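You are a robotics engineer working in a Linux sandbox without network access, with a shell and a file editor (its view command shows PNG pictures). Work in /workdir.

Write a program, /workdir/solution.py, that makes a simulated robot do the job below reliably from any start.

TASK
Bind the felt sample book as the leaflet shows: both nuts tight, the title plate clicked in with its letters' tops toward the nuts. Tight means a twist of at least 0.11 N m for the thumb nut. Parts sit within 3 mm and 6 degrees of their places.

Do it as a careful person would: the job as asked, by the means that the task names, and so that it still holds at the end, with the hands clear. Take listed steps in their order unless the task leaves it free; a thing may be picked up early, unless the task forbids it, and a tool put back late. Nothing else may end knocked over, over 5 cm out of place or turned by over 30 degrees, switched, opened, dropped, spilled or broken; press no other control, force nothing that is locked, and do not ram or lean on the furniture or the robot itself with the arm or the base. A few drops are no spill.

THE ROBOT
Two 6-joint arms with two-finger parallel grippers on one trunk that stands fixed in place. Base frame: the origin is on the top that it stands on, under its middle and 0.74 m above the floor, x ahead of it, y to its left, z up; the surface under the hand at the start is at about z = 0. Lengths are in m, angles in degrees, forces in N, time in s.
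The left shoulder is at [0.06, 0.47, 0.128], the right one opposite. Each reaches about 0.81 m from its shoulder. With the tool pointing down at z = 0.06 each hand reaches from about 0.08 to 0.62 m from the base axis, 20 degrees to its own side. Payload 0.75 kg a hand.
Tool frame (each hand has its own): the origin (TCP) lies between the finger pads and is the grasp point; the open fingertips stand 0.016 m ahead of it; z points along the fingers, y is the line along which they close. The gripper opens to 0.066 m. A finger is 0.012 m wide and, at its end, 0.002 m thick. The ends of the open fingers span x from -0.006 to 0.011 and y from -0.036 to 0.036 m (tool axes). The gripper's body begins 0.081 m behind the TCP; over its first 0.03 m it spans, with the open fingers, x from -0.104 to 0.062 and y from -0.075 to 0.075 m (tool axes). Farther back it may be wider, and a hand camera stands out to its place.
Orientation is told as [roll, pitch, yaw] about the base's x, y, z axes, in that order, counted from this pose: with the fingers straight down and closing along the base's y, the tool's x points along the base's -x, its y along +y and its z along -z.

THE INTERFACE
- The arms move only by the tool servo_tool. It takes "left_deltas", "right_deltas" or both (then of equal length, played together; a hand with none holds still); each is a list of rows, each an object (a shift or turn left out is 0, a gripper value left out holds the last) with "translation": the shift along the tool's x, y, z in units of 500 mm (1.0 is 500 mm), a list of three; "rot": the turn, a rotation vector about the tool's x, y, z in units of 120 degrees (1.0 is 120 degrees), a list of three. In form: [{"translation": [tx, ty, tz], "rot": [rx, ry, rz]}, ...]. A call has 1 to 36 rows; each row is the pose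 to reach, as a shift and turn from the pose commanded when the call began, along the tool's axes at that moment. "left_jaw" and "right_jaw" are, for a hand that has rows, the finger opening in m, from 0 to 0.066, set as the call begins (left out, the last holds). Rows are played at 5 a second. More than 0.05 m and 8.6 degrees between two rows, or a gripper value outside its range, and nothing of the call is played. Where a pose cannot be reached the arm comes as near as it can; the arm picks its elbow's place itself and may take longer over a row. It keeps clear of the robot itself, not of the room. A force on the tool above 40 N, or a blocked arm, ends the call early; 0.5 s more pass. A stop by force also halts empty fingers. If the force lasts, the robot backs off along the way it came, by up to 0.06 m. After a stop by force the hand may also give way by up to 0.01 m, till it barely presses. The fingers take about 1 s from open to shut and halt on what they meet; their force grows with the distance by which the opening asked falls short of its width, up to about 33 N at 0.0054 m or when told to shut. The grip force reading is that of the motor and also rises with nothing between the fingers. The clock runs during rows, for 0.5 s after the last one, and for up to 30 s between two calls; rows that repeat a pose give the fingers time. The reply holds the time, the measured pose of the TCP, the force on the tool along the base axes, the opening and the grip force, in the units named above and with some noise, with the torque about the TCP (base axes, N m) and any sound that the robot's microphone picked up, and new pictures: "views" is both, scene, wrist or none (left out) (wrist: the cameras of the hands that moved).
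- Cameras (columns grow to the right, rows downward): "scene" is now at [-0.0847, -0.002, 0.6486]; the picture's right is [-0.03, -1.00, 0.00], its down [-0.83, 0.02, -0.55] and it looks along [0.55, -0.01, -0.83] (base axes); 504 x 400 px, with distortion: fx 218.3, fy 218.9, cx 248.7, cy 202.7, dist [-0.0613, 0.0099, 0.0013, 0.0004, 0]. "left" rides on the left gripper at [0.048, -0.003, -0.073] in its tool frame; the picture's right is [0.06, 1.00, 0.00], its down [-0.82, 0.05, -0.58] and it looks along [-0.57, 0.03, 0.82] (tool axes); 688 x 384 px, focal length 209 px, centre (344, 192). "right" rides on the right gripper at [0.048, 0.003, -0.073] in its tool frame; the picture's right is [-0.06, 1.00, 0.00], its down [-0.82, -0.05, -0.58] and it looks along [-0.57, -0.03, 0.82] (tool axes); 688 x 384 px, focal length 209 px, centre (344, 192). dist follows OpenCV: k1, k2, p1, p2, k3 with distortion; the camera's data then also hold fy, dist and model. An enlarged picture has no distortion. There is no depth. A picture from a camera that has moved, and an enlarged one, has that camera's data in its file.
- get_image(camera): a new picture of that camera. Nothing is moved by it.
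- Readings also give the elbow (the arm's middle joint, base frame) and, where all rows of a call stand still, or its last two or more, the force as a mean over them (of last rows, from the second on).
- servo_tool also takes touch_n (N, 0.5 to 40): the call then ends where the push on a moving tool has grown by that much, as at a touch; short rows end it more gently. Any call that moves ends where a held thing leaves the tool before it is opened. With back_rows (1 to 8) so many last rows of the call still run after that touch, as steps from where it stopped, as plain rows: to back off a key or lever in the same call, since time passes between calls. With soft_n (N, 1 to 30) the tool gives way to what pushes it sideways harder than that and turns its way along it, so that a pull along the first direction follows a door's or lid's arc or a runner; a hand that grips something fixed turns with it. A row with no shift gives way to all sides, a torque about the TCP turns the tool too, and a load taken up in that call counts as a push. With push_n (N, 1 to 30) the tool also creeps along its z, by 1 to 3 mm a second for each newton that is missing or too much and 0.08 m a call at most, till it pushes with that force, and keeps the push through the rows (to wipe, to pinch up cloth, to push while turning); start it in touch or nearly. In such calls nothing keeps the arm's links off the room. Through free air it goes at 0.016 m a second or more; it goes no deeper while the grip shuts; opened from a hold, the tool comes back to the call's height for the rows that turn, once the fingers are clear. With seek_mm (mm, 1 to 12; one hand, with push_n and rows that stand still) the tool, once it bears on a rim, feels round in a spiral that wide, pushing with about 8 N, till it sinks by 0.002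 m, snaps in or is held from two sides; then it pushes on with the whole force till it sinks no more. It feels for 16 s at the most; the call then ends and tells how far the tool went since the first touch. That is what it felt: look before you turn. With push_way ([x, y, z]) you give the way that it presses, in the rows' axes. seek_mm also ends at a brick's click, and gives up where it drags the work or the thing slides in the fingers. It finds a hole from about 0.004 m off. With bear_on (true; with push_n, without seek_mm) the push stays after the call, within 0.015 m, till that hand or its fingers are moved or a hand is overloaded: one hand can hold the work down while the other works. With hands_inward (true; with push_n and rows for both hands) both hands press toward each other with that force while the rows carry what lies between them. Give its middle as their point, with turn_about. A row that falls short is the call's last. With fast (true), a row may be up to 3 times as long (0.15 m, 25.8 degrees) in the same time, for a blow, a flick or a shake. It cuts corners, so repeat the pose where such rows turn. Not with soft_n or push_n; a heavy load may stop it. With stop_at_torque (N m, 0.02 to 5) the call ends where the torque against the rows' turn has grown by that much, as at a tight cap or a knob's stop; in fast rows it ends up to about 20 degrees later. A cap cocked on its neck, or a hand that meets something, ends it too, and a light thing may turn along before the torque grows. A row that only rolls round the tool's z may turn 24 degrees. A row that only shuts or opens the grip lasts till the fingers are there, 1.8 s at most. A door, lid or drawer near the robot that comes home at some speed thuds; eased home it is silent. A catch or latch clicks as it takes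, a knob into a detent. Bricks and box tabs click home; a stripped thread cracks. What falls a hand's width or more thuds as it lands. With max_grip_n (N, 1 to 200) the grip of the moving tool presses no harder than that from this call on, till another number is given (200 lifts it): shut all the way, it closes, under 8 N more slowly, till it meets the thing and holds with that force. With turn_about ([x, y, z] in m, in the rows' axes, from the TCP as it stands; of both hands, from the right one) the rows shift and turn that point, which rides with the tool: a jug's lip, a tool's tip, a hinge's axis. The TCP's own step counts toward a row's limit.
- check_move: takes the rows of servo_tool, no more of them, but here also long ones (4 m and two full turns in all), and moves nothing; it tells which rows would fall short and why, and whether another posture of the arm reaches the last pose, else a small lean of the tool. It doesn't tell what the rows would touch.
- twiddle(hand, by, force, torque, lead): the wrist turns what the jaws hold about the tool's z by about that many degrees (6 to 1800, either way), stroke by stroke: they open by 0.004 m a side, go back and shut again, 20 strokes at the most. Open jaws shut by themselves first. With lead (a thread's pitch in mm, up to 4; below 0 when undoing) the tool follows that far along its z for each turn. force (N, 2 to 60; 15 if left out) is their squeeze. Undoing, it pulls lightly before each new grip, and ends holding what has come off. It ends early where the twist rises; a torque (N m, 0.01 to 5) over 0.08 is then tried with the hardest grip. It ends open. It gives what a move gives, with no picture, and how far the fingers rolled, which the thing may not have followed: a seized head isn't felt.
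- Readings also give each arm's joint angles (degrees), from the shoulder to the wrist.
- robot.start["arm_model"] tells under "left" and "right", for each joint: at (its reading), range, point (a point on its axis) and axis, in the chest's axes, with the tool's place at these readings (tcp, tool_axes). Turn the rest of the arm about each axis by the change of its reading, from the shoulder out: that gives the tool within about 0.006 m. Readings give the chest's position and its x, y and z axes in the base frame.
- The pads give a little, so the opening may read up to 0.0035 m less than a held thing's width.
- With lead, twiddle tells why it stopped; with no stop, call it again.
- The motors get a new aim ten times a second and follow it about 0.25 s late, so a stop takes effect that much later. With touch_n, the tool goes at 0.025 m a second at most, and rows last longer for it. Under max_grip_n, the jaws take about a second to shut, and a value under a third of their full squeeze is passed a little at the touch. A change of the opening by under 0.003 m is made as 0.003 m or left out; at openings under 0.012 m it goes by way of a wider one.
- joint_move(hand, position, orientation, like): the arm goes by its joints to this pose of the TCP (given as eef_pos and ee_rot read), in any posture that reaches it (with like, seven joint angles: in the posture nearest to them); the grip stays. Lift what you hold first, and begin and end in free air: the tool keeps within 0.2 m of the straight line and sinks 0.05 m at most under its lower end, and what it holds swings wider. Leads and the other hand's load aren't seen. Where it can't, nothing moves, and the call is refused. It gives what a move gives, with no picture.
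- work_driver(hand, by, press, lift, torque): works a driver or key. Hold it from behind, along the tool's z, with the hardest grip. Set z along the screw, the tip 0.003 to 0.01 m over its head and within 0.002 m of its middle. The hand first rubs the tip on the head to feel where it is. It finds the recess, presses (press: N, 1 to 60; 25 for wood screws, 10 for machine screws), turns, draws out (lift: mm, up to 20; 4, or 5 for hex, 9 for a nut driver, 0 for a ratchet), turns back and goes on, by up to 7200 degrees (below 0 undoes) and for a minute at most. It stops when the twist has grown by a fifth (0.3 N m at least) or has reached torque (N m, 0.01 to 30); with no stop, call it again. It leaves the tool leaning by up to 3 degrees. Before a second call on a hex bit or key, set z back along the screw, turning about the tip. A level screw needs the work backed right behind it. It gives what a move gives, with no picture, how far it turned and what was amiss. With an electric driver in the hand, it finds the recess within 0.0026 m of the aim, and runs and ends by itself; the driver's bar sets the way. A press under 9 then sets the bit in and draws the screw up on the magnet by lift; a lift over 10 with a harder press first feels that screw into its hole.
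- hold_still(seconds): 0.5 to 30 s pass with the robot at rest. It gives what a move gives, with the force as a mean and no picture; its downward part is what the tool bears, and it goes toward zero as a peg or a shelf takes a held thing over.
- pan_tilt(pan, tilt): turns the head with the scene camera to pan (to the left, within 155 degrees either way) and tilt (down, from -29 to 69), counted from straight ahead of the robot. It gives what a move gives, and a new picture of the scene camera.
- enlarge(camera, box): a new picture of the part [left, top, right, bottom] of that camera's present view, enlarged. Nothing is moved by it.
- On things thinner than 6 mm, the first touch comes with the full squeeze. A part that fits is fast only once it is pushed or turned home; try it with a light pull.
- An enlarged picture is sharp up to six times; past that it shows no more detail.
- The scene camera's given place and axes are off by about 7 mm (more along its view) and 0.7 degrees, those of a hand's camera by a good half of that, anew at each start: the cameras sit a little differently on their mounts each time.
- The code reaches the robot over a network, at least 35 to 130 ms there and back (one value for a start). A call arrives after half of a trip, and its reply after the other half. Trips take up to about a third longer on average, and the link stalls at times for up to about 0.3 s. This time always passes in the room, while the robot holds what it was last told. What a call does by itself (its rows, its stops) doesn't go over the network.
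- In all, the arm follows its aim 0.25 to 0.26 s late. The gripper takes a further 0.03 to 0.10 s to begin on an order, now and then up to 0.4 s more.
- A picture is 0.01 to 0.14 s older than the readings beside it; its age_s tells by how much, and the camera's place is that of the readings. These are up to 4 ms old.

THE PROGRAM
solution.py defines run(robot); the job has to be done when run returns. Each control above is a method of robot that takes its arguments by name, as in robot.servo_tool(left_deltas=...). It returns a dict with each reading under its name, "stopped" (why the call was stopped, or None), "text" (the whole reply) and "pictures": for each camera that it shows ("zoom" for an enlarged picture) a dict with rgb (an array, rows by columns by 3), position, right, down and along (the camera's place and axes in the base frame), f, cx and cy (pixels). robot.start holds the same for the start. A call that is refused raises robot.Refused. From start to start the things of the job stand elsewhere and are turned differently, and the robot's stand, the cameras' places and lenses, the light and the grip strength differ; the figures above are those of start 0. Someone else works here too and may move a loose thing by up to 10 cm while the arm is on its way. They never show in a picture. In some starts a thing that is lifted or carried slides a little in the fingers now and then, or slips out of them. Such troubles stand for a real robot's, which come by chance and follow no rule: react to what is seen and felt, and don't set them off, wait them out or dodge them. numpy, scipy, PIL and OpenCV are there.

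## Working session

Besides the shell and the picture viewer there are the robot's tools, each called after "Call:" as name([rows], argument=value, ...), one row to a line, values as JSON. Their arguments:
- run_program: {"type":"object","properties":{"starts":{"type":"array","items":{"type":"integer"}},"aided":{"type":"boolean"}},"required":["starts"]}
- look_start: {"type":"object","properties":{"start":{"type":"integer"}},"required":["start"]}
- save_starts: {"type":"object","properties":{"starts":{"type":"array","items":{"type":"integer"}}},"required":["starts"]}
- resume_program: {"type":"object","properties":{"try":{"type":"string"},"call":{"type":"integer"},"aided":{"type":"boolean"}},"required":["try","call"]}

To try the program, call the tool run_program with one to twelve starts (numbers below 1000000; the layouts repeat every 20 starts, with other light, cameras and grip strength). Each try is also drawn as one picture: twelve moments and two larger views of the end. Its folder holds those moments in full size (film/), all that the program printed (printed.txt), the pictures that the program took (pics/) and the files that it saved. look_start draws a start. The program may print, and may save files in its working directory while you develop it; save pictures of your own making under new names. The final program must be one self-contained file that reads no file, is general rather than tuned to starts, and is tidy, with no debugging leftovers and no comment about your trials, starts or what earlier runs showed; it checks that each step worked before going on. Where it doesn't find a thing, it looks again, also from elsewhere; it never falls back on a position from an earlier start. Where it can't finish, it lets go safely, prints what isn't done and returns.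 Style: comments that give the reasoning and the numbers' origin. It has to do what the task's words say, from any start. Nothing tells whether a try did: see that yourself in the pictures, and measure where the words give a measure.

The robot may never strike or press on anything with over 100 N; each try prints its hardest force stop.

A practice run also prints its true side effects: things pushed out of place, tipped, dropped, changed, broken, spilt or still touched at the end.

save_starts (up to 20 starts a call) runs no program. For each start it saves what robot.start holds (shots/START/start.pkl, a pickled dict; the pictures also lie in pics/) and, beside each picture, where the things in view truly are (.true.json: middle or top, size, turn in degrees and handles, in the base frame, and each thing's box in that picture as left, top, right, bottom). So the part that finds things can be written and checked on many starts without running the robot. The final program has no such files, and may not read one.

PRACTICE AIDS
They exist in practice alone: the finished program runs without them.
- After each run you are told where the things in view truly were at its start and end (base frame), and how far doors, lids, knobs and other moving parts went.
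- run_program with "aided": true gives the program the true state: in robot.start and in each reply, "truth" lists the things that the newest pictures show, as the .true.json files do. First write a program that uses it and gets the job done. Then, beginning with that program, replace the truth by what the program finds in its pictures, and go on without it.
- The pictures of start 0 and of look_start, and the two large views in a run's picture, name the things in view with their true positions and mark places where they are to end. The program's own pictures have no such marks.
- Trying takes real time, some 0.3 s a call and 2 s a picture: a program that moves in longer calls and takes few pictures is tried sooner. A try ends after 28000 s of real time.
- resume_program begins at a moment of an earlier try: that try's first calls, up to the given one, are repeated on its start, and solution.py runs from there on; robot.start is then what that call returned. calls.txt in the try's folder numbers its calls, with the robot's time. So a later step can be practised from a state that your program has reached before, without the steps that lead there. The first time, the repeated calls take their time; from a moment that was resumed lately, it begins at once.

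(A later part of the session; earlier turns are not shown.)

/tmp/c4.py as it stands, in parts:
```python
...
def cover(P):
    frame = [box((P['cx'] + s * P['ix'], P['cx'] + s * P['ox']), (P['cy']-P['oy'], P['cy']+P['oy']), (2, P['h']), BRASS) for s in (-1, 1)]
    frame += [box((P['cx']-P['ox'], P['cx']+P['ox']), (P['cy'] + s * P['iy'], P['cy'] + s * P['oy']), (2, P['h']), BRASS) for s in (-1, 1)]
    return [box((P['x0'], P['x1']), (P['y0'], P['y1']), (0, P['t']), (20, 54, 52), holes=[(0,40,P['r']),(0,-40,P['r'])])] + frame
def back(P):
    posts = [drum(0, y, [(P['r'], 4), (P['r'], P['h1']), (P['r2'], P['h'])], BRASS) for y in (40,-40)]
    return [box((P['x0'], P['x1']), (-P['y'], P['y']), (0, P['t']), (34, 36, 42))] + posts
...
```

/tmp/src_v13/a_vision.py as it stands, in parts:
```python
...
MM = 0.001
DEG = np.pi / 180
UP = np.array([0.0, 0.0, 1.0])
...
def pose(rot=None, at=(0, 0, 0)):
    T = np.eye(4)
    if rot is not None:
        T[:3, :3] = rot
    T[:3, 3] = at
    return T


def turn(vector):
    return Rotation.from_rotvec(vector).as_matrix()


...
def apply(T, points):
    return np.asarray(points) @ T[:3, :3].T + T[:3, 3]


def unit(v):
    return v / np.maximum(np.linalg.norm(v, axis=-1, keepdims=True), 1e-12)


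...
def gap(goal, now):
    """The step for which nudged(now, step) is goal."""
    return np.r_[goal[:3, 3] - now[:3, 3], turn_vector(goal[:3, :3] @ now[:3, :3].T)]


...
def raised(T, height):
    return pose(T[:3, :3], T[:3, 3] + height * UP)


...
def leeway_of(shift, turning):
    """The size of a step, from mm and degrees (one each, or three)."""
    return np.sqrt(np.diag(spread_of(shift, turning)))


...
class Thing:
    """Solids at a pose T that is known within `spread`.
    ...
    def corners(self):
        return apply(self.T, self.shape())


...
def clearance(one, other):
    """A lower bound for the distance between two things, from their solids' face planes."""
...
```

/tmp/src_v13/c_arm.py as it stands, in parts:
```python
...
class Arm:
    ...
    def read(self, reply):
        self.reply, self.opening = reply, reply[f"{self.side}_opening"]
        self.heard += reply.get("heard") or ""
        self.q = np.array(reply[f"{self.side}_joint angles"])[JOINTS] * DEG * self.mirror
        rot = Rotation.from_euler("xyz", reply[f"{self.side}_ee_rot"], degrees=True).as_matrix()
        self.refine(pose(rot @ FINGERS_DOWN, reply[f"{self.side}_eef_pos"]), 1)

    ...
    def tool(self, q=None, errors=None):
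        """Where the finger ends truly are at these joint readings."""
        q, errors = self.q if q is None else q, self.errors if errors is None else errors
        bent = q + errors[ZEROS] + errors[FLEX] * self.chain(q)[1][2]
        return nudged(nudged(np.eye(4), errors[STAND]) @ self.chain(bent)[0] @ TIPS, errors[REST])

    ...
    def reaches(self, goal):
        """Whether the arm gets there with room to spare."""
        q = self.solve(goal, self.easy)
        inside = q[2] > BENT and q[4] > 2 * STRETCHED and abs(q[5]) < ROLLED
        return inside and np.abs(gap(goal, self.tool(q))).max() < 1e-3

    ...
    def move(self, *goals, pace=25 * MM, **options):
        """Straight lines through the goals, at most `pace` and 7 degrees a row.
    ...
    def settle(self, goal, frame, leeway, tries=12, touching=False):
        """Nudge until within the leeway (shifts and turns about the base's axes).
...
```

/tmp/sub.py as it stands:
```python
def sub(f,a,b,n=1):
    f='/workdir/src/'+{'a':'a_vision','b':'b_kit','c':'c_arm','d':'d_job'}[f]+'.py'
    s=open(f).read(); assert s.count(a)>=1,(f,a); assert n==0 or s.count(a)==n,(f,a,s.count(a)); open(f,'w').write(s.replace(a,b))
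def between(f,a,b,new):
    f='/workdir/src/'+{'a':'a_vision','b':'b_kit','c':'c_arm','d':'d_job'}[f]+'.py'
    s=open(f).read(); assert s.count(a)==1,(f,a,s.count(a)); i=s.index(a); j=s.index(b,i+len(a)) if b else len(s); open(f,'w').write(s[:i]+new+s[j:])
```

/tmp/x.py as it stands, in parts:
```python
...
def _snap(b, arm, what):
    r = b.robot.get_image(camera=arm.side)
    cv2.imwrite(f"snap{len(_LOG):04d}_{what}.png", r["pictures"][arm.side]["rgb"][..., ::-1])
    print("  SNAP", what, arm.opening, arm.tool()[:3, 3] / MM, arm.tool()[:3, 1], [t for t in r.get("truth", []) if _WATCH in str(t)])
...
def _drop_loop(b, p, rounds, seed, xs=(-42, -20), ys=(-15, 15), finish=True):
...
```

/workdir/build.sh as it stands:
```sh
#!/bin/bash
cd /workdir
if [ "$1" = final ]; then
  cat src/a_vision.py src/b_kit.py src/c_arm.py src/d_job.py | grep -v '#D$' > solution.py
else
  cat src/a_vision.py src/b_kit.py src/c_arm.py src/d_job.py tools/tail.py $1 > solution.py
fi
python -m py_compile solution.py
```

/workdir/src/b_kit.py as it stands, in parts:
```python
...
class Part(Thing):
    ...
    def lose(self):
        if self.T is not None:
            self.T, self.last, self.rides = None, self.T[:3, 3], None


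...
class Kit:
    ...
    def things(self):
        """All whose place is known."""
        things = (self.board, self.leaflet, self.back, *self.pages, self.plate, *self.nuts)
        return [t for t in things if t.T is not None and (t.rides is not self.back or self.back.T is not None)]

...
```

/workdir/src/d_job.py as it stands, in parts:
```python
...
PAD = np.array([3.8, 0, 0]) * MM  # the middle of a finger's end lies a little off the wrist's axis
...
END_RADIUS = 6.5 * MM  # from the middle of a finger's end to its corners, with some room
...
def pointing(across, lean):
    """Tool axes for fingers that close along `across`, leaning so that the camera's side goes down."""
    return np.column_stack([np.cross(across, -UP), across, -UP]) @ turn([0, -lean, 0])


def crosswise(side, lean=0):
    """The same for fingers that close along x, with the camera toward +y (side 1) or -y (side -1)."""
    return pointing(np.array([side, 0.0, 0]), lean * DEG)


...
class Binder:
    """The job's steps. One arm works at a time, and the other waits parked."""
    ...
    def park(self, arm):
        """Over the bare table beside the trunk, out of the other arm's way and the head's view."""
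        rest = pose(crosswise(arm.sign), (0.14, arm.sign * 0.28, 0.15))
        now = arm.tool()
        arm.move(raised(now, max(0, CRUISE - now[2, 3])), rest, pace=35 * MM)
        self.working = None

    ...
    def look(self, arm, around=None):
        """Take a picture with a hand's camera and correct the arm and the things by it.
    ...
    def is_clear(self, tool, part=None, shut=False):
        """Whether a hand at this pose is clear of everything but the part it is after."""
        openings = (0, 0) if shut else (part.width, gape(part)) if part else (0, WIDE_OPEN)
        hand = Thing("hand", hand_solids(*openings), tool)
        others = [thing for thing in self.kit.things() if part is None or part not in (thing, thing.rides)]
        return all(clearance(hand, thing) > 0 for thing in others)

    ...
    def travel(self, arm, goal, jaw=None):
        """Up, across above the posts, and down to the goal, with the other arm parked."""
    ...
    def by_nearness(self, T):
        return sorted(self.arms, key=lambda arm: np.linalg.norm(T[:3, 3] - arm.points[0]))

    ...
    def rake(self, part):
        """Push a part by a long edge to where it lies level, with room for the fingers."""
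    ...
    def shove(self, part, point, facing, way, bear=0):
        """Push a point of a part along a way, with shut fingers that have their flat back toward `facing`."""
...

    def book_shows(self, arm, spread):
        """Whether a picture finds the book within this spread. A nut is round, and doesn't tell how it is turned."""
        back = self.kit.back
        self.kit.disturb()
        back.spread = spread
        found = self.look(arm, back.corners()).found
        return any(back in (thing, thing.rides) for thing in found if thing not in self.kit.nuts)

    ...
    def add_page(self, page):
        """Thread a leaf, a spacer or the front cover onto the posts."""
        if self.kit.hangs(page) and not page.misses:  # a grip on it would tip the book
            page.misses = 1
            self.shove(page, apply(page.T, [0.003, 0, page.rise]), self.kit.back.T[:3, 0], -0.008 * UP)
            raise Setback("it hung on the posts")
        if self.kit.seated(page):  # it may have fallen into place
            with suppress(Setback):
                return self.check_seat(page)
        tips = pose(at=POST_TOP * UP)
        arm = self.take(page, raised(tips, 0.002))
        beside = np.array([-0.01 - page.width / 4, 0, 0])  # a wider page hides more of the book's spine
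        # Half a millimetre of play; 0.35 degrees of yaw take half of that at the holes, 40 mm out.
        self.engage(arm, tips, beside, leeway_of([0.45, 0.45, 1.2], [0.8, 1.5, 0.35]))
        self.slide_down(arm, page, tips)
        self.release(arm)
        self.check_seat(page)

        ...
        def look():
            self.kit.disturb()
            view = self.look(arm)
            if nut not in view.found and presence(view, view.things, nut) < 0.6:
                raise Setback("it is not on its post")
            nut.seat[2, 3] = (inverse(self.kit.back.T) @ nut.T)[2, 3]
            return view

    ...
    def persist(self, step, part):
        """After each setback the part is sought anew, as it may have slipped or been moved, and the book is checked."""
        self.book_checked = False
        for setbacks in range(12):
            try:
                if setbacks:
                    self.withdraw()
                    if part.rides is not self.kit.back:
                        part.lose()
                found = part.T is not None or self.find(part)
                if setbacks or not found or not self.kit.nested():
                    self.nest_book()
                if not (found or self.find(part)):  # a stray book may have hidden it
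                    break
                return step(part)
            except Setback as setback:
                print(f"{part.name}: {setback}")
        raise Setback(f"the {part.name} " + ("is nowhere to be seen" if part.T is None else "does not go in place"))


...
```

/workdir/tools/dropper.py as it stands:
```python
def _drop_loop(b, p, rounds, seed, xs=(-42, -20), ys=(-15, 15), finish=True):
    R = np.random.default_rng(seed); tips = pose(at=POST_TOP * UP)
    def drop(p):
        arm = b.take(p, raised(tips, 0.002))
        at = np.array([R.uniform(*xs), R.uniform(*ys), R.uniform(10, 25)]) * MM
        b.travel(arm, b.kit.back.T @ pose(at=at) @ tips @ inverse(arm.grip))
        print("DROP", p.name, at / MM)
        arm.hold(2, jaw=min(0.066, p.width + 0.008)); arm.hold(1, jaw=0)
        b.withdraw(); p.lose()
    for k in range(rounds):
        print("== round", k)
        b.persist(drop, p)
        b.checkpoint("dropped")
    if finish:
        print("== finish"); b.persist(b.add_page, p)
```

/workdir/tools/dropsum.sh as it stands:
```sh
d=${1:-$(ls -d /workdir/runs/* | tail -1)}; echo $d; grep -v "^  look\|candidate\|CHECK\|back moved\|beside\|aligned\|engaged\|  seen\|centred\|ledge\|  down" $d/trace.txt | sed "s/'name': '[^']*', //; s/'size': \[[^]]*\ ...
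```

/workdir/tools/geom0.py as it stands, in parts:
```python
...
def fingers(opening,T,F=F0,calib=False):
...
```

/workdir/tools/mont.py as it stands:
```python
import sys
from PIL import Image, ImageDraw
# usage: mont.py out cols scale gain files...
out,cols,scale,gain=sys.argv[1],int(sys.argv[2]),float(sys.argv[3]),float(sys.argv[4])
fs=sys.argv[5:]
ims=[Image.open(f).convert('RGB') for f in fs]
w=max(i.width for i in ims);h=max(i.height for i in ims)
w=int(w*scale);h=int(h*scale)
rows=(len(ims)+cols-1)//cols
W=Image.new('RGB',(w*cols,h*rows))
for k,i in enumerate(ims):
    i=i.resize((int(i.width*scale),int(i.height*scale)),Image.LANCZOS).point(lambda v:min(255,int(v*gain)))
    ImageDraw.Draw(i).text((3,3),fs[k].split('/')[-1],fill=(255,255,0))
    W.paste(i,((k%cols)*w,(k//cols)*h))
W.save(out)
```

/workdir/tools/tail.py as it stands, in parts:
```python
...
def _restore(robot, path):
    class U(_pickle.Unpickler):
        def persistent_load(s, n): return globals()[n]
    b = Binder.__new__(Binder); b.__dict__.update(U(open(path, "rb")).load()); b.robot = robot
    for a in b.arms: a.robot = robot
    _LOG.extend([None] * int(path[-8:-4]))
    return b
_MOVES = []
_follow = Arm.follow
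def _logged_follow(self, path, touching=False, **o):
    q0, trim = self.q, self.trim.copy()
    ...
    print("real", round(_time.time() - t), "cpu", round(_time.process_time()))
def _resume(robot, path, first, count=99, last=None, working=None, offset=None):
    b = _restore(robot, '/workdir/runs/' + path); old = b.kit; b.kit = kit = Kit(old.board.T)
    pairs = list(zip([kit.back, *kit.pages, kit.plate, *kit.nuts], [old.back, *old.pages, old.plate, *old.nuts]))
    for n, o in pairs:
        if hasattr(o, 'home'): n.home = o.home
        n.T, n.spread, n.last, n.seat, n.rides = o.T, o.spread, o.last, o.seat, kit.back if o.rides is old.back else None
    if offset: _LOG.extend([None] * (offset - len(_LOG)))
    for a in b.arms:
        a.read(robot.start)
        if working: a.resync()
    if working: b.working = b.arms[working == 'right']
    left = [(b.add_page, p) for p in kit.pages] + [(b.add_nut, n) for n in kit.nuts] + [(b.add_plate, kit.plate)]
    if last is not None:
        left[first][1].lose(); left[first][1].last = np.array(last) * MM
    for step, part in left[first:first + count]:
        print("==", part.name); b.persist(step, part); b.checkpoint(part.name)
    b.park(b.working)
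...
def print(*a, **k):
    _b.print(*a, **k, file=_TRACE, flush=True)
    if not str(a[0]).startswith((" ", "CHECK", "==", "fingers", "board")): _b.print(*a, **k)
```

```bash
cd /workdir && tools/dropsum.sh | tail -170
```

```text
/workdir/runs/068_start234
board [ 0.36 -0.06  0.  ] [0. 0. 0.] 0.62716067
fingers 0.9367088607594937 [ 46.23  -3.56 -77.88]
fingers 1.0 [ 42.32   3.57 -80.67]
  ways (128, 0) [444.89  -8.88  12.27]
  ways [(121, 0)] [ 402.71 -144.3    13.15]
== round 0
  ways (88, 57) [285.84 -66.62  49.92]
  lay out 57.77316886077391 right [-0.   -0.48 -0.88] [ 0.    0.29 -0.96] [ 289.61 -239.     38.15]
  shut 0.0146 [ -18.81    2.8    -5.47 1000.  ]
  SNAP shut 0.0146 [280.19 -64.06  31.59] [-0.87 -0.02 -0.49] [{'centre': [0.273, -0.063, 0.052], 'yaw': -90.0, 'tilt': 101, 'foot_top_z': [0.025, 0.078]}]
  swept [ 0.    0.5  -0.87] [ 281.   -239.     74.11]
  SNAP before 0.0036 [ 260.83 -234.33   37.62] [-0.87  0.    0.49] [{'centre': [0.275, -0.232, 0.059], 'yaw': -90.0, 'tilt': 61, 'foot_top_z': [0.034, 0.085]}]
  SNAP after 0.0592 [ 260.33 -235.63   73.83] [-0.87  0.01  0.49] [{'centre': [0.264, -0.233, 0.022], 'yaw': -92.0, 'tilt': 0, 'foot_top_z': [0.02, 0.025]}]
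pink leaf: it lay badly and has been moved
  ways (204, 0) [ 279.09 -236.28   20.66]
  shut 0.0508 [ -17.33    3.08    0.72 1000.  ]
DROP pink leaf [-34.95  -6.05  22.21]
== round 1
  ways (155, 34) [281.9  -67.43  37.77]
  lay out 34.61041397012299 right [ 0.01 -0.57 -0.82] [ 0.  0. -1.] [ 290. -239.   22.]
  shut 0.0289 [ -24.26    2.64    1.16 1000.  ]
  SNAP shut 0.0289 [260.78 -65.33  24.58] [-0.82 -0.03 -0.57] [{'centre': [0.27, -0.065, 0.029], 'yaw': -90.0, 'tilt': 35, 'foot_top_z': [0.012, 0.046]}]
  SNAP before 0.0288 [ 275.83 -234.62   28.23] [-1.   -0.   -0.01] [{'centre': [0.287, -0.234, 0.028], 'yaw': -91.0, 'tilt': 1, 'foot_top_z': [0.025, 0.032]}]
  SNAP after 0.0588 [ 275.89 -234.03   68.91] [-1.  0. -0.] [{'centre': [0.287, -0.234, 0.022], 'yaw': -91.0, 'tilt': 0, 'foot_top_z': [0.02, 0.025]}]
pink leaf: it lay badly and has been moved
  ways (207, 0) [ 301.63 -237.37   20.29]
  shut 0.0508 [ -18.36    3.97    1.19 1000.  ]
DROP pink leaf [-35.63   3.    20.93]
== finish
  ways (151, 32) [280.66 -60.75  36.65]
  shoved pink leaf 0 0 [287.39 -60.73  40.98] [-45.     0.04  -0.  ] [ 1.83  0.42 -3.04] [0.0, 1.3, -1.5]
pink leaf: it lay badly and has been moved
  ways (165, 29) [276.83 -60.41  34.7 ]
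  shoved pink leaf 0 0 [283.83 -60.49  38.64] [-30.    -0.01   0.  ] [ 0.47  0.44 -1.93] [1.7, 4.2, -0.5]
pink leaf: it lay badly and has been moved
  ways (117, 23) [273.84 -61.3   23.69]
pink leaf: no grip reaches it
  ways (117, 25) [271.51 -60.45  30.69]
  ways (218, 26) [270.29 -59.92  32.79]
  lay out 25.223287087885186 right [ 0.   -0.43 -0.9 ] [ 0.  0. -1.] [ 290. -239.   22.]
  shut 0.0288 [ -24.06    5.01    1.   1000.  ]
  SNAP shut 0.0288 [249.11 -55.53  22.13] [-0.91 -0.01 -0.41] [{'centre': [0.259, -0.058, 0.025], 'yaw': -90.0, 'tilt': 25, 'foot_top_z': [0.012, 0.038]}]
  SNAP before 0.0288 [ 274.35 -235.3    26.85] [-1.   -0.   -0.01] [{'centre': [0.286, -0.237, 0.027], 'yaw': -91.0, 'tilt': 1, 'foot_top_z': [0.023, 0.031]}]
  SNAP after 0.0588 [ 274.08 -235.43   65.52] [-1.  0. -0.] [{'centre': [0.285, -0.237, 0.022], 'yaw': -90.0, 'tilt': 0, 'foot_top_z': [0.02, 0.025]}]
pink leaf: it lay badly and has been moved
  ways (209, 0) [ 300.22 -240.57   20.34]
  shut 0.0508 [ -18.12    3.8     0.88 1000.  ]
  SNAP before 0.0508 [302.83 -61.55  40.1 ] [-1.   -0.01  0.03] [{'centre': [0.306, -0.062, 0.041], 'yaw': -90.0, 'tilt': 2, 'foot_top_z': [0.036, 0.046]}]
  SNAP after 0.0588 [303.47 -61.35  79.02] [-1.   -0.    0.03] [{'centre': [0.306, -0.062, 0.039], 'yaw': -89.0, 'tilt': 1, 'foot_top_z': [0.036, 0.041]}]
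  lies True 0.99 [ 0.33 -0.63  0.08 -0.18 -0.64  0.38]
  shut 0.0148 [  -0.55    4.28    0.7  1000.  ]
  SNAP before 0.0148 [320.82 -60.58  40.49] [-1.   -0.01  0.03] [{'centre': [0.365, -0.231, 0.023], 'yaw': -90.0, 'tilt': 0, 'foot_top_z': [0.02, 0.025]}]
  SNAP after 0.0228 [322.22 -61.89  83.71] [-1.   -0.01  0.02] [{'centre': [0.365, -0.231, 0.023], 'yaw': -90.0, 'tilt': 0, 'foot_top_z': [0.02, 0.025]}]
  lies True 1.00 [ 0.07 -0.11  0.03 -0.04 -0.01 -0.35]
== round 0
  shut 0.0508 [ -19.17    3.45    2.15 1000.  ]
DROP front cover [-37.94  -7.9   22.02]
== round 1
  ways (135, 36) [274.62 -74.39  38.83]
  shoved front cover 0 0 [281.01 -74.29  43.64] [-45.    -0.32   0.  ] [-0.16 -2.2  -2.43] [1.1, 2.1, -0.8]
front cover: it lay badly and has been moved
  ways (155, 30) [267.92 -74.61  34.48]
  lay out 30.096560980671583 right [-0.21 -0.5  -0.84] [-0.26  0.   -0.97] [ 290. -239.   22.]
  shut 0.0 [ -24.65    1.49    0.4  1000.  ]
  SNAP shut 0.0 [246.17 -73.68  22.56] [-0.87 -0.02 -0.49] [{'centre': [0.269, -0.066, 0.029], 'yaw': -89.0, 'tilt': 35, 'foot_top_z': [0.012, 0.046]}]
front cover: the fingers missed it
  ways (74, 33) [280.93 -74.07  36.84]
front cover: no grip reaches it
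  ways (100, 34) [280.81 -74.03  37.26]
  shoved front cover 0 0 [287.94 -74.21  41.04] [-45.     0.02  -0.  ] [ 0.18 -0.91 -1.81] [-0.6, -3.2, -2.7]
front cover: it lay badly and has been moved
  ways (119, 27) [272.74 -73.59  32.37]
front cover: no grip reaches it
  ways (113, 26) [272.8  -73.5   32.37]
front cover: no grip reaches it
  ways (118, 26) [272.87 -73.57  32.12]
front cover: no grip reaches it
  ways (117, 26) [272.81 -73.55  32.29]
front cover: no grip reaches it
  ways (118, 27) [272.67 -73.54  32.78]
front cover: no grip reaches it
  ways (115, 27) [272.67 -73.63  32.5 ]
front cover: no grip reaches it
  ways (116, 26) [272.83 -73.7   32.1 ]
front cover: no grip reaches it
  ways (121, 27) [272.72 -73.6   32.43]
front cover: no grip reaches it
Traceback (most recent call last):
  File "solution.py", line 1968, in run
    _run(_Logged(robot))
    ~~~~^^^^^^^^^^^^^^^^
  File "solution.py", line 2050, in _run
    _drop_loop(b, b.kit.cover, 8, 3, xs=(-40, -16))
    ~~~~~~~~~~^^^^^^^^^^^^^^^^^^^^^^^^^^^^^^^^^^^^^
  File "solution.py", line 2037, in _drop_loop
    b.persist(drop, p)
    ~~~~~~~~~^^^^^^^^^
  File "solution.py", line 1884, in persist
    raise Setback(f"the {part.name} " + ("is nowhere to be seen" if part.T is None else "does not go in place"))
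<run_path>.Setback: the front cover does not go in place

real 568 cpu 246
```

```bash
cd /workdir && head -3 runs/068_start234/calls.txt; tail -2 runs/068_start234/calls.txt; grep CHECK runs/068_start234/trace.txt; grep -n "call" runs/068_start234/trace.txt | tail -3 | cut -c1-60; python - <<'E'
s=open('tools/tail.py').read()
s=s.replace("def _resume(robot, path, first, count=99, last=None, working=None, offset=None):\n","def _load(robot, path, working=None, offset=None):\n")
s=s.replace("""    left = [(b.add_page, p) for p in kit.pages]""","""    return b
def _resume(robot, path, first, count=99, last=None, working=None, offset=None):
    b = _load(robot, path, working, offset); kit = b.kit
    left = [(b.add_page, p) for p in kit.pages]""")
open('tools/tail.py','w').write(s)
E
ls runs/068_start234/look*.jpg | tail -3
```

```text
1 3.8 s servo_tool
2 4.6 s joint_move
3 8.4 s servo_tool
801 1303.8 s servo_tool
802 1303.8 s enlarge
CHECKPOINT 31 prepared
CHECKPOINT 72 dropped
CHECKPOINT 113 dropped
CHECKPOINT 252 dropped
218:  look 88 call 384 right blur 0.7 met 0.81 of 525 back c
220:  look 89 call 386 right blur 1.1 met 0.94 of 760 back c
222:Traceback (most recent call last):
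runs/068_start234/look087.jpg
runs/068_start234/look088.jpg
runs/068_start234/look089.jpg
```

```bash
cd /workdir && P=runs/068_start234; python tools/mont.py /tmp/m.png 2 0.75 1.0 $(ls $P/look*.jpg | tail -4)
```

```text
(no output)
```

View /tmp/m.png

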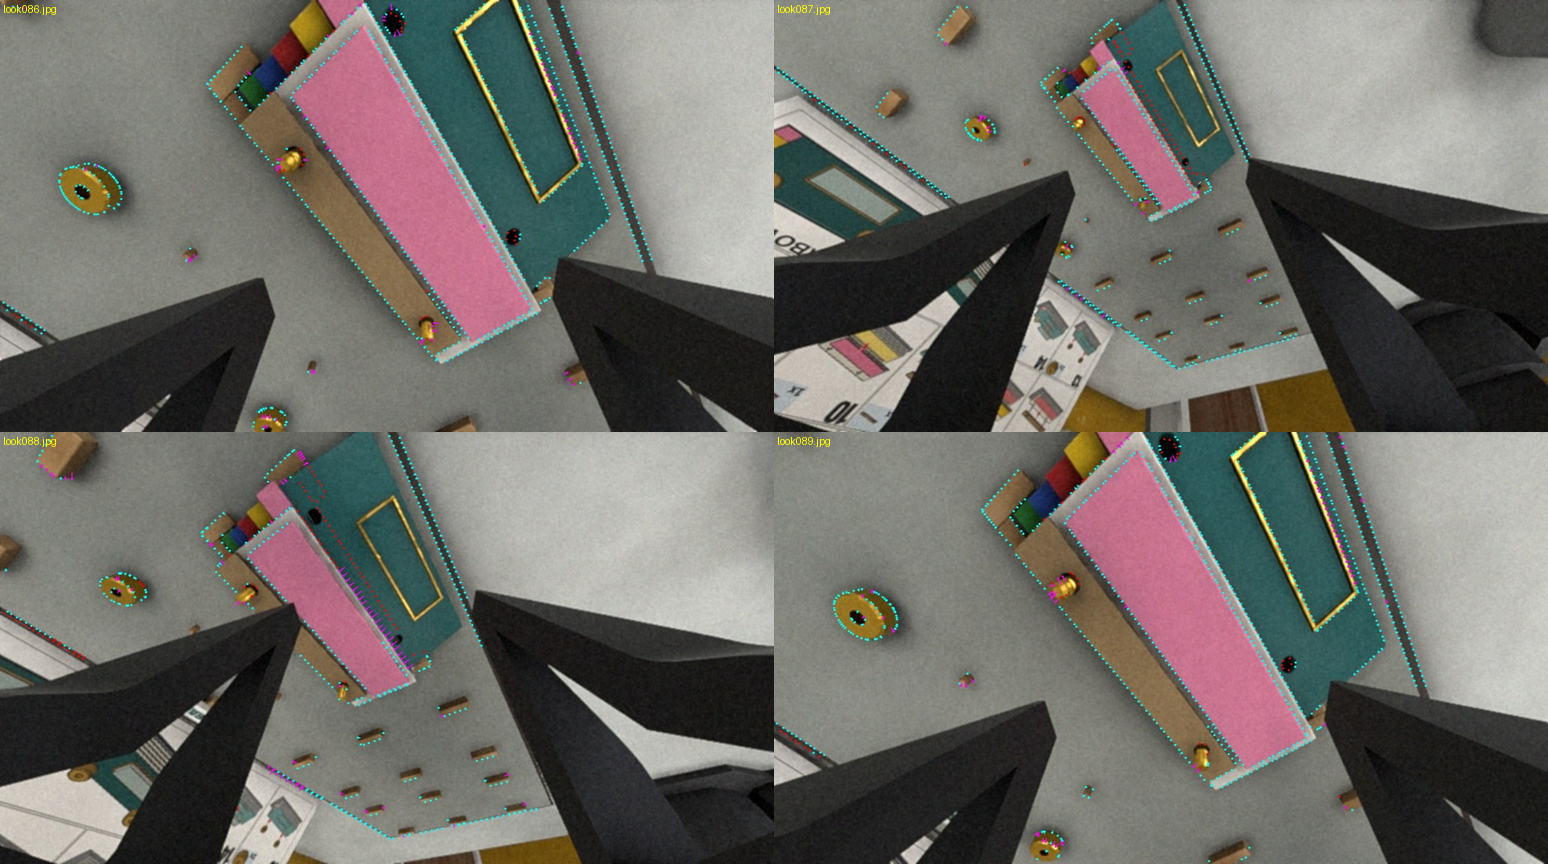

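```bash
cd /workdir && python - <<'E'
exec(open('/tmp/sub.py').read())
between('d','    def rake(self, part):','    def shove(self','''    def rake(self, part):
        """Drag a part by its face to where it lies level, with room for the fingers."""
        middle, ground = apply(part.T, part.middle), part.corners()[:, 2].min()
        across = unit(np.cross(part.T[:3, 1], UP))
        level = pose(np.column_stack([across, np.cross(UP, across), UP]), [*middle[:2], ground + 1 * MM])
        for distance, side in product((0.02, 0.03, 0.045), (1, -1)):
            moved = Thing(part.name, part.solids, level @ pose(at=[side * distance, 0, 0] - part.middle))
            face = apply(part.T, part.middle + [-side * (part.width / 2 - 0.014), 0, part.rise])
            way = side * across * distance + (ground + part.rise - face[2]) * UP
            if (all(clearance(moved, thing) > 0 for thing in self.kit.things() if thing is not part)
                    and self.is_clear(moved.T @ pose(crosswise(1), part.middle), part)
                    and self.shove(part, face, side * across, way, bear=3)):
                part.misses = 0
                return True
        return False

''')
E
cat tools/fresh.py tools/dropper.py > /tmp/x.py; cat >> /tmp/x.py <<'E'
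_WATCH = "front cover"
_shove = Binder.shove
def _s(self, *a, **k):
    r = _shove(self, *a, **k)
    if r: _snap(self, self.working, "shoved")
    return r
Binder.shove = _s
def _run(robot):
    b = _load(robot, '068_start234/state0252.pkl', 'right')
    b.kit.cover.lose()
    _drop_loop(b, b.kit.cover, 7, 4, xs=(-40, -16))
    b.park(b.working)
E
./build.sh /tmp/x.py
```

```text
(no output)
```

Call:
resume_program(try="068_start234", call=802, aided=true)

```text
start 234: the program ran to its end; ended at 2299 s after 548 calls; force stops 0; side effects: none; picture: runs/069_start234/film.png
truly, at the start (base frame, m): green sample leaf middle [0.275, 0.114, 0.022], turned -90.0 degrees; spacer strip middle [0.275, 0.275, 0.022], turned -90.0 degrees; blue sample leaf middle [0.455, -0.236, 0.022], turned -90.0 degrees; spacer strip middle [0.365, 0.275, 0.022], turned -90.0 degrees; red sample leaf middle [0.455, 0.114, 0.022], turned -90.0 degrees; spacer strip middle [0.455, 0.275, 0.022], turned -90.0 degrees; yellow sample leaf middle [0.275, -0.236, 0.022], turned -90.0 degrees; spacer strip middle [0.275, -0.395, 0.022], turned -90.0 degrees; pink sample leaf middle [0.365, 0.114, 0.022], turned -90.0 degrees; spacer strip middle [0.365, -0.395, 0.022], turned -90.0 degrees; front cover middle [0.365, -0.231, 0.023], turned -90.0 degrees; thumb nut middle [0.406, -0.14, 0.019], turned -26.0 degrees; title plate middle [0.465, -0.06, 0.023], turned -90.0 degrees; back cover middle [0.305, -0.06, 0.033], turned -90.0 degrees; sample book kit board middle [0.365, -0.06, 0.01], turned -90.0 degrees; leaflet middle [0.619, -0.029, 0.133], turned -90.0 degrees
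truly, at the end (base frame, m): green sample leaf middle [0.305, -0.062, 0.019], turned -90.0 degrees; blue sample leaf middle [0.307, -0.06, 0.024], turned -90.0 degrees; red sample leaf middle [0.307, -0.06, 0.029], turned -90.0 degrees; yellow sample leaf middle [0.306, -0.06, 0.034], turned -90.0 degrees; spacer strip middle [0.324, -0.059, 0.035], turned -90.0 degrees; pink sample leaf middle [0.307, -0.061, 0.039], turned -90.0 degrees; spacer strip middle [0.324, -0.059, 0.04], turned -90.0 degrees; front cover middle [0.239, -0.045, 0.015], turned -89.0 degrees; thumb nut middle [0.406, -0.14, 0.019], turned -26.0 degrees; thumb nut middle [0.448, -0.005, 0.019], turned -163.0 degrees; title plate middle [0.465, -0.06, 0.023], turned -90.0 degrees; back cover middle [0.306, -0.06, 0.033], turned -90.0 degrees; sample book kit board middle [0.365, -0.06, 0.01], turned -90.0 degrees; leaflet middle [0.619, -0.029, 0.133], turned -90.0 degrees
front cover: it lay badly and has been moved
front cover: it lay badly and has been moved
front cover: it lay badly and has been moved
DROP front cover [-17.37   0.34  24.64]
DROP front cover [-38.06   3.22  15.65]
front cover: it lay badly and has been moved
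front cover: it lay badly and has been moved
front cover: it lay badly and has been moved
front cover: it lay badly and has been moved
front cover: stopped in row 4 (right hand): the held thing left the tool; the commanded pose is now the measured one
front cover: it lay badly and has been moved
DROP front cover [-20.75  -9.76  23.07]
front cover: it is not where it was
front cover: it lay badly and has been moved
DROP front cover [-26.95  12.07  17.16]
front cover: it lay badly and has been moved
front cover: stopped in row 13 (right hand): the held thing left the tool; the commanded pose is now the measured one
front cover: it lay badly and has been moved
front cover: it lay badly and has been moved
front cover: no grip reaches it
front cover: it lay badly and has been moved
front cover: it lay badly and has been moved
front cover: it lay badly and has been moved
front cover: it lay badly and has been moved
front cover: it lay badly and has been moved
front cover: it lay badly and has been moved
front cover: it lay badly and has been moved
Traceback (most recent call last):
  File "solution.py", line 1969, in run
    _run(_Logged(robot))
    ~~~~^^^^^^^^^^^^^^^^
  File "solution.py", line 2055, in _run
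    _drop_loop(b, b.kit.cover, 7, 4, xs=(-40, -16))
    ~~~~~~~~~~^^^^^^^^^^^^^^^^^^^^^^^^^^^^^^^^^^^^^
  File "solution.py", line 2041, in _drop_loop
    b.persist(drop, p)
    ~~~~~~~~~^^^^^^^^^
  File "solution.py", line 1885, in persist
    raise Setback(f"the {part.name} " + ("is nowhere to be seen" if part.T is None else "does not go in place"))
<run_path>.Setback: the front cover does not go in place

real 895 cpu 312
```

```bash
cd /workdir && tools/dropsum.sh | tail -170
```

```text
/workdir/runs/069_start234
== round 0
  ways (153, 4) [268.03 -74.86  15.96]
  shoved front cover 0 0 [261.82 -74.85  18.49] [-30.    -0.02  -3.25] [ 5.84 -1.81  0.16] [1.7, 1.9, 1.2]
  SNAP shoved 0.0 [239.93 -71.97  36.3 ] [-1.    0.   -0.01] [{'centre': [0.234, -0.066, 0.015], 'yaw': -92.0, 'tilt': 0, 'foot_top_z': [0.012, 0.017]}]
front cover: it lay badly and has been moved
  ways (165, 0) [248.89 -75.08  11.86]
  shoved front cover 0 0 [242.93 -75.06  15.54] [-19.99   0.68  -0.63] [ 4.68 -1.76  0.56] [1.9, 0.7, 1.6]
  SNAP shoved 0.0 [228.86 -72.61  36.1 ] [-1.    0.03 -0.  ] [{'centre': [0.224, -0.066, 0.014], 'yaw': -92.0, 'tilt': 25, 'foot_top_z': [0.0, 0.029]}]
front cover: it lay badly and has been moved
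  ways (144, 25) [238.29 -74.56  20.24]
  lay out 25.242441305572353 right [-0.01 -0.22 -0.98] [ 0.    0.22 -0.98] [ 290. -239.   29.]
  shut 0.0493 [ -21.7     4.09   -3.91 1000.  ]
  SNAP shut 0.0493 [220.68 -69.7    7.41] [-0.98  0.03 -0.21] [{'centre': [0.222, -0.066, 0.014], 'yaw': -91.0, 'tilt': 26, 'foot_top_z': [0.0, 0.028]}]
  SNAP before 0.0493 [ 272.16 -235.11   26.57] [-0.98 -0.    0.21] [{'centre': [0.277, -0.231, 0.033], 'yaw': -89.0, 'tilt': 2, 'foot_top_z': [0.028, 0.038]}]
  SNAP after 0.0593 [ 273.5  -235.13   66.6 ] [-0.98  0.    0.21] [{'centre': [0.276, -0.231, 0.023], 'yaw': -89.0, 'tilt': 0, 'foot_top_z': [0.02, 0.025]}]
front cover: it lay badly and has been moved
  ways (174, 0) [ 291.44 -239.06   19.99]
  shut 0.0508 [ -17.62    3.02    2.   1000.  ]
DROP front cover [-17.37   0.34  24.64]
== round 1
  ways (193, 1) [302.37 -62.6   41.88]
  shut 0.0508 [ -15.29    3.12   -0.3  1000.  ]
DROP front cover [-38.06   3.22  15.65]
== round 2
  ways (154, 35) [276.09 -63.76  38.17]
  shoved front cover 0 0 [269.47 -63.75  37.07] [-45.     0.11 -22.32] [ 7.96 -0.55  1.88] [1.8, -2.3, 2.3]
  SNAP shoved 0.0 [234.29 -59.94  36.03] [-1.    0.01 -0.01] [{'centre': [0.251, -0.055, 0.016], 'yaw': -90.0, 'tilt': 4, 'foot_top_z': [0.012, 0.021]}]
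front cover: it lay badly and has been moved
  ways (151, 0) [266.48 -63.34  14.94]
  shoved front cover 0 0 [260.67 -63.44  17.34] [-20.     0.13  -0.84] [ 3.51 -2.16 -0.96] [2.3, 2.2, 0.2]
  SNAP shoved 0.0 [245.67 -61.09  36.24] [-1.    0.01 -0.  ] [{'centre': [0.242, -0.057, 0.015], 'yaw': -90.0, 'tilt': 0, 'foot_top_z': [0.012, 0.017]}]
front cover: it lay badly and has been moved
  ways (170, 0) [256.73 -64.85  12.17]
  shoved front cover 0 0 [250.61 -64.94  15.95] [-20.     0.    -0.84] [ 6.99 -2.03 -0.05] [3.3, 2.9, 0.5]
  SNAP shoved 0.0 [238.52 -63.1   34.89] [-1.  0. -0.] [{'centre': [0.232, -0.056, 0.015], 'yaw': -91.0, 'tilt': 0, 'foot_top_z': [0.012, 0.017]}]
front cover: it lay badly and has been moved
  ways (167, 0) [247.21 -64.24  12.12]
  shoved front cover 0 0 [241.29 -64.17  15.59] [-20.     0.18  -0.63] [ 1.75 -1.73  0.75] [-1.3, -4.1, 0.5]
  SNAP shoved 0.0 [224.47 -63.31  35.31] [-1.    0.01 -0.  ] [{'centre': [0.221, -0.056, 0.013], 'yaw': -92.0, 'tilt': 23, 'foot_top_z': [0.0, 0.026]}]
front cover: it lay badly and has been moved
  ways (146, 24) [235.11 -64.8   18.99]
  lay out 23.052340302821943 right [-0.01 -0.2  -0.98] [ 0.    0.2  -0.98] [ 290. -239.   29.]
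  shut 0.0505 [ -22.99    4.64   -2.09 1000.  ]
  SNAP shut 0.0505 [215.36 -59.73   7.47] [-0.98  0.01 -0.21] [{'centre': [0.217, -0.056, 0.012], 'yaw': -91.0, 'tilt': 20, 'foot_top_z': [0.0, 0.024]}]
  STOPPED 450 servo_tool stopped in row 4 (right hand): the held thing left the tool; the commanded pose is now the measured one
front cover: stopped in row 4 (right hand): the held thing left the tool; the commanded pose is now the measured one
  ways (143, 21) [233.12 -65.12  17.65]
  lay out 20.152387758703327 right [-0.02 -0.17 -0.98] [ 0.    0.17 -0.98] [ 290. -239.   22.]
  shut 0.0488 [ -12.63    4.94   -4.72 1000.  ]
  SNAP shut 0.0488 [223.41 -59.78   8.24] [-0.98  0.05 -0.19] [{'centre': [0.225, -0.056, 0.015], 'yaw': -92.0, 'tilt': 26, 'foot_top_z': [0.0, 0.03]}]
  SNAP before 0.0434 [ 271.27 -234.39   21.53] [-0.99  0.    0.17] [{'centre': [0.274, -0.23, 0.028], 'yaw': -90.0, 'tilt': 10, 'foot_top_z': [0.02, 0.036]}]
  SNAP after 0.0595 [ 271.35 -233.13   65.84] [-0.99  0.    0.17] [{'centre': [0.274, -0.23, 0.023], 'yaw': -90.0, 'tilt': 0, 'foot_top_z': [0.02, 0.025]}]
front cover: it lay badly and has been moved
  ways (167, 0) [ 289.42 -238.41   19.99]
  shut 0.0508 [ -19.22    5.4     2.7  1000.  ]
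DROP front cover [-20.75  -9.76  23.07]
== round 3
  ways (59, 0) [300.43 -55.52  40.79]
  lay out -0.014218181428917223 right [-0.  0. -1.] [ 0. -0. -1.] [ 290. -239.   22.]
front cover: it is not where it was
  ways (219, 0) [300.44 -74.88  40.85]
  lay out 0.2610484764887733 right [ 0.01 -0.   -1.  ] [ 0.  0. -1.] [ 290. -239.   22.]
  shut 0.0508 [ -15.38    2.07   -0.38 1000.  ]
  SNAP shut 0.0508 [285.17 -72.76  40.5 ] [-1.    0.   -0.02] [{'centre': [0.288, -0.068, 0.043], 'yaw': -90.0, 'tilt': 1, 'foot_top_z': [0.04, 0.046]}]
  SNAP before 0.0508 [ 270.79 -234.51   25.07] [-1.  0. -0.] [{'centre': [0.274, -0.23, 0.028], 'yaw': -90.0, 'tilt': 1, 'foot_top_z': [0.024, 0.031]}]
  SNAP after 0.0588 [ 271.83 -233.19   66.76] [-1.   -0.   -0.01] [{'centre': [0.274, -0.23, 0.023], 'yaw': -90.0, 'tilt': 0, 'foot_top_z': [0.02, 0.025]}]
front cover: it lay badly and has been moved
  ways (164, 0) [ 288.97 -238.07   20.07]
  shut 0.0508 [ -18.14    4.74    2.46 1000.  ]
DROP front cover [-26.95  12.07  17.16]
== round 4
  ways (157, 57) [283.45 -55.03  49.24]
  lay out 57.896663380488484 right [ 0.   -0.48 -0.88] [ 0.    0.29 -0.96] [ 289.61 -239.     38.15]
  shut 0.0139 [ -12.57    5.05   -3.21 1000.  ]
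  SNAP shut 0.0139 [279.64 -49.72  36.49] [-0.86 -0.02 -0.51] [{'centre': [0.272, -0.044, 0.057], 'yaw': -91.0, 'tilt': 103, 'foot_top_z': [0.028, 0.085]}]
  swept [ 0.    0.5  -0.87] [ 281.   -239.     74.11]
  SNAP before 0.0037 [ 259.74 -235.35   37.4 ] [-0.87 -0.    0.49] [{'centre': [0.272, -0.228, 0.055], 'yaw': -88.0, 'tilt': 63, 'foot_top_z': [0.026, 0.085]}]
  SNAP after 0.0592 [ 259.23 -234.81   78.43] [-0.87 -0.    0.49] [{'centre': [0.263, -0.231, 0.023], 'yaw': -89.0, 'tilt': 0, 'foot_top_z': [0.02, 0.025]}]
front cover: it lay badly and has been moved
  ways (161, 0) [ 278.11 -238.73   20.03]
  shut 0.0508 [ -18.88    4.92    1.59 1000.  ]
  STOPPED 600 servo_tool stopped in row 13 (right hand): the held thing left the tool; the commanded pose is now the measured one
front cover: stopped in row 13 (right hand): the held thing left the tool; the commanded pose is now the measured one
  ways (157, 44) [282.01 -56.41  43.29]
  shoved front cover 0 0 [275.9  -56.67  40.85] [-45.    -0.56 -25.98] [-0.81 -0.39 -1.52] [0.9, 0.2, -1.2]
  SNAP shoved 0.0 [233.28 -53.03  40.11] [-1.   -0.01 -0.01] [{'centre': [0.266, -0.047, 0.03], 'yaw': -90.0, 'tilt': 39, 'foot_top_z': [0.012, 0.048]}]
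front cover: it lay badly and has been moved
  ways (138, 38) [278.88 -54.98  40.16]
  shoved front cover 0 0 [272.56 -55.2   38.12] [-45.    -0.06 -23.21] [ 0.17 -0.27  0.18] [-0.6, -1.6, -2.9]
  SNAP shoved 0.0 [230.96 -49.86  41.65] [-1.    0.   -0.01] [{'centre': [0.266, -0.047, 0.03], 'yaw': -90.0, 'tilt': 39, 'foot_top_z': [0.012, 0.048]}]
front cover: it lay badly and has been moved
  ways (121, 38) [278.81 -54.56  39.96]
front cover: no grip reaches it
  ways (132, 38) [278.88 -54.55  39.85]
  shoved front cover 0 0 [272.5  -54.68  38.39] [-45.     0.01 -23.21] [-0.32 -0.66 -2.12] [-0.2, 0.3, -2.6]
  SNAP shoved 0.0 [228.5  -50.87  39.12] [-1.   -0.   -0.01] [{'centre': [0.266, -0.046, 0.03], 'yaw': -90.0, 'tilt': 38, 'foot_top_z': [0.012, 0.048]}]
front cover: it lay badly and has been moved
  ways (130, 38) [278.6  -54.5   39.81]
  shoved front cover 0 0 [272.29 -54.69  38.09] [-45.    -0.01 -22.97] [ 0.18 -1.1  -2.34] [-0.9, -1.1, -2.8]
  SNAP shoved 0.0 [229.26 -49.11  37.85] [-1.    0.   -0.01] [{'centre': [0.265, -0.047, 0.03], 'yaw': -90.0, 'tilt': 37, 'foot_top_z': [0.012, 0.048]}]
front cover: it lay badly and has been moved
  ways (138, 37) [277.84 -54.69  39.15]
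  shoved front cover 0 0 [271.41 -54.88  37.34] [-45.    -0.05 -22.76] [-1.97  0.36 -1.17] [-0.1, -0.1, -1.2]
  SNAP shoved 0.0 [226.43 -48.76  38.68] [-1.   -0.01 -0.01] [{'centre': [0.26, -0.046, 0.028], 'yaw': -90.0, 'tilt': 32, 'foot_top_z': [0.012, 0.044]}]
front cover: it lay badly and has been moved
  ways (155, 32) [273.47 -53.68  36.5 ]
  shoved front cover 0 0 [267.04 -53.89  35.53] [-30.    -0.06 -20.25] [0.65 1.56 5.3 ] [-0.1, -0.4, 0.2]
  SNAP shoved 0.0 [239.28 -46.99  45.64] [-1.   -0.   -0.02] [{'centre': [0.256, -0.046, 0.023], 'yaw': -90.0, 'tilt': 18, 'foot_top_z': [0.012, 0.033]}]
front cover: it lay badly and has been moved
  ways (146, 20) [270.31 -53.66  27.55]
  shoved front cover 0 0 [263.99 -53.84  28.21] [-30.     0.09 -12.69] [ 0.61 -0.43  2.24] [-1.0, -2.6, -1.2]
  SNAP shoved 0.0 [236.5  -48.46  43.19] [-1.    0.   -0.01] [{'centre': [0.254, -0.046, 0.018], 'yaw': -90.0, 'tilt': 8, 'foot_top_z': [0.012, 0.024]}]
front cover: it lay badly and has been moved
  ways (152, 7) [268.91 -53.71  18.87]
  shoved front cover 0 0 [262.77 -53.78  21.17] [-30.     0.1   -5.59] [ 0.51 -0.05  1.03] [0.1, 1.7, -1.0]
  SNAP shoved 0.0 [236.27 -45.67  41.98] [-1.    0.   -0.01] [{'centre': [0.249, -0.045, 0.016], 'yaw': -89.0, 'tilt': 4, 'foot_top_z': [0.012, 0.02]}]
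front cover: it lay badly and has been moved
  ways (156, 4) [264.47 -52.95  15.68]
  shoved front cover 0 0 [258.25 -53.11  18.78] [-19.99  -0.48  -3.68] [ 2.04 -0.96  0.53] [1.9, 2.5, -0.6]
  SNAP shoved 0.0 [242.3  -48.43  40.9 ] [-1.   -0.02 -0.01] [{'centre': [0.239, -0.045, 0.015], 'yaw': -89.0, 'tilt': 0, 'foot_top_z': [0.012, 0.017]}]
front cover: it lay badly and has been moved
Traceback (most recent call last):
  File "solution.py", line 1969, in run
    _run(_Logged(robot))
    ~~~~^^^^^^^^^^^^^^^^
  File "solution.py", line 2055, in _run
    _drop_loop(b, b.kit.cover, 7, 4, xs=(-40, -16))
    ~~~~~~~~~~^^^^^^^^^^^^^^^^^^^^^^^^^^^^^^^^^^^^^
  File "solution.py", line 2041, in _drop_loop
    b.persist(drop, p)
    ~~~~~~~~~^^^^^^^^^
  File "solution.py", line 1885, in persist
    raise Setback(f"the {part.name} " + ("is nowhere to be seen" if part.T is None else "does not go in place"))
<run_path>.Setback: the front cover does not go in place

real 895 cpu 312
```

```bash
cd /workdir && python - <<'E'
exec(open('/tmp/sub.py').read())
between('d','    def rake(self, part):','    def book_shows(self','''    def rake(self, part):
        """Move a part to where it lies level, with room for the fingers: push its edge, or else drag its face.

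        The edge of a part that leans would duck under the fingers. On its face they go down the slope,
        where the felt's or the frame's edge catches them, and on along the ground. They slip by about 8 mm.
        """
        middle, ground = apply(part.T, part.middle), part.corners()[:, 2].min()
        across = unit(np.cross(part.T[:3, 1], UP))
        level = pose(np.column_stack([across, np.cross(UP, across), UP]), [*middle[:2], ground + 1 * MM])
        for distance, side in product((0.02, 0.03, 0.045), (1, -1)):
            moved = Thing(part.name, part.solids, level @ pose(at=[side * distance, 0, 0] - part.middle))
            if (all(clearance(moved, thing) > 0 for thing in self.kit.things() if thing is not part)
                    and self.is_clear(moved.T @ pose(crosswise(1), part.middle), part)):
                way, sloping = side * across, side * part.T[:3, 0]
                edge = middle - sloping * part.width / 2 - 0.003 * way
                face = middle - sloping * part.width / 4 + part.rise * part.T[:3, 2]
                foot = face + sloping * min(distance, 0.75 * part.width)
                end = np.r_[(face + way * (distance + 0.008))[:2], min(foot[2], ground + part.rise)]
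                if (sloping[2] > -np.sin(15 * DEG) and self.shove(part, way, edge, edge + way * (distance + 0.003))
                        or self.shove(part, way, face, foot, end, bear=3)):
                    part.misses = 0
                    return True
        return False

    def shove(self, part, facing, *points, bear=1.5):
        """Lead shut fingers through these points to push a part, with their flat back toward `facing`."""
        for tilt, lean, arm, side in product((0, 14, -14, 28, -28), (0, 15), self.by_nearness(part.T), (1, -1)):
            rot = turn(np.cross(UP, facing) * tilt * DEG) @ pointing(side * facing, lean * DEG)
            tool, *path = [pose(rot, point - rot @ PAD + END_RADIUS * np.sin(lean * DEG) * UP) for point in points]
            if arm.reaches(tool) and arm.reaches(path[-1]) and self.is_clear(raised(tool, 1.5 * MM), part, shut=True):
                self.travel(arm, raised(tool, 0.02), jaw=0)
                self.look(arm)
                arm.move(raised(tool, 0.006), pace=8 * MM)
                arm.settle(tool, np.eye(4), leeway_of([0.8, 0.8, 1], 3), tries=8, touching=True)
                arm.move(*path, pace=3 * MM, touching=True, bear=bear)
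                print("  shoved", part.name, tilt, lean, *[p / MM for p in points], gap(arm.tool(), path[-1])[:3] / MM, arm.reply[f"{arm.side}_force"])  #D
                back_off = pose(at=-0.002 * unit(points[-1] - points[0]))
                arm.move(raised(back_off @ arm.tool(), 0.02), pace=8 * MM, touching=True)
                return True
        return False

''')
sub('d','''            self.shove(page, apply(page.T, [0.003, 0, page.rise]), self.kit.back.T[:3, 0], -0.008 * UP)
''','''            spine = apply(page.T, [0.003, 0, page.rise])
            self.shove(page, self.kit.back.T[:3, 0], spine + 0.003 * UP, spine - 0.008 * UP, bear=0)
''')
sub('d','for setbacks in range(12):','for setbacks in range(16):')
E
grep CHECK runs/069_start234/trace.txt; grep -n "STOPPED" runs/069_start234/trace.txt; head -3 runs/069_start234/trace.txt | cut -c1-60; sed -n '1145,1160p' runs/069_start234/calls.txt; wc -l runs/069_start234/calls.txt; grep "look.*call" runs/069_start234/trace.txt | tail -1 | cut -c1-50
```

```text
CHECKPOINT 333 dropped
CHECKPOINT 352 dropped
CHECKPOINT 507 dropped
CHECKPOINT 561 dropped
94:  STOPPED 450 servo_tool stopped in row 4 (right hand): the held thing left the tool; the commanded pose is now the measured one
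166:  STOPPED 600 servo_tool stopped in row 13 (right hand): the held thing left the tool; the commanded pose is now the measured one
== round 0
  look 0 call 256 right blur 1.0 met 0.83 of 550 back cover:
  candidate [249.88 -76.28  20.  ]
1145 1910.5 s get_image
1146 1912.2 s servo_tool
1147 1913.3 s servo_tool
1148 1914.5 s servo_tool
1149 1916.2 s servo_tool
1150 1919.3 s servo_tool
1151 1920.3 s servo_tool
1152 1921.5 s servo_tool
1153 1923.3 s servo_tool
1154 1925.7 s servo_tool
1155 1925.8 s get_image
1156 1928.4 s servo_tool
1157 1928.5 s enlarge
1158 1938.3 s servo_tool
1159 1938.4 s enlarge
1160 1944.0 s servo_tool
1350 runs/069_start234/calls.txt
  look 101 call 793 right blur 0.7 met 0.57 of 342
```

```bash
cd /workdir && sed -i 's/_drop_loop(b, b.kit.cover, 7, 4, xs=(-40, -16))/_drop_loop(b, b.kit.cover, 5, 5, xs=(-42, -29))/' /tmp/x.py && ./build.sh /tmp/x.py
```

```text
(no output)
```

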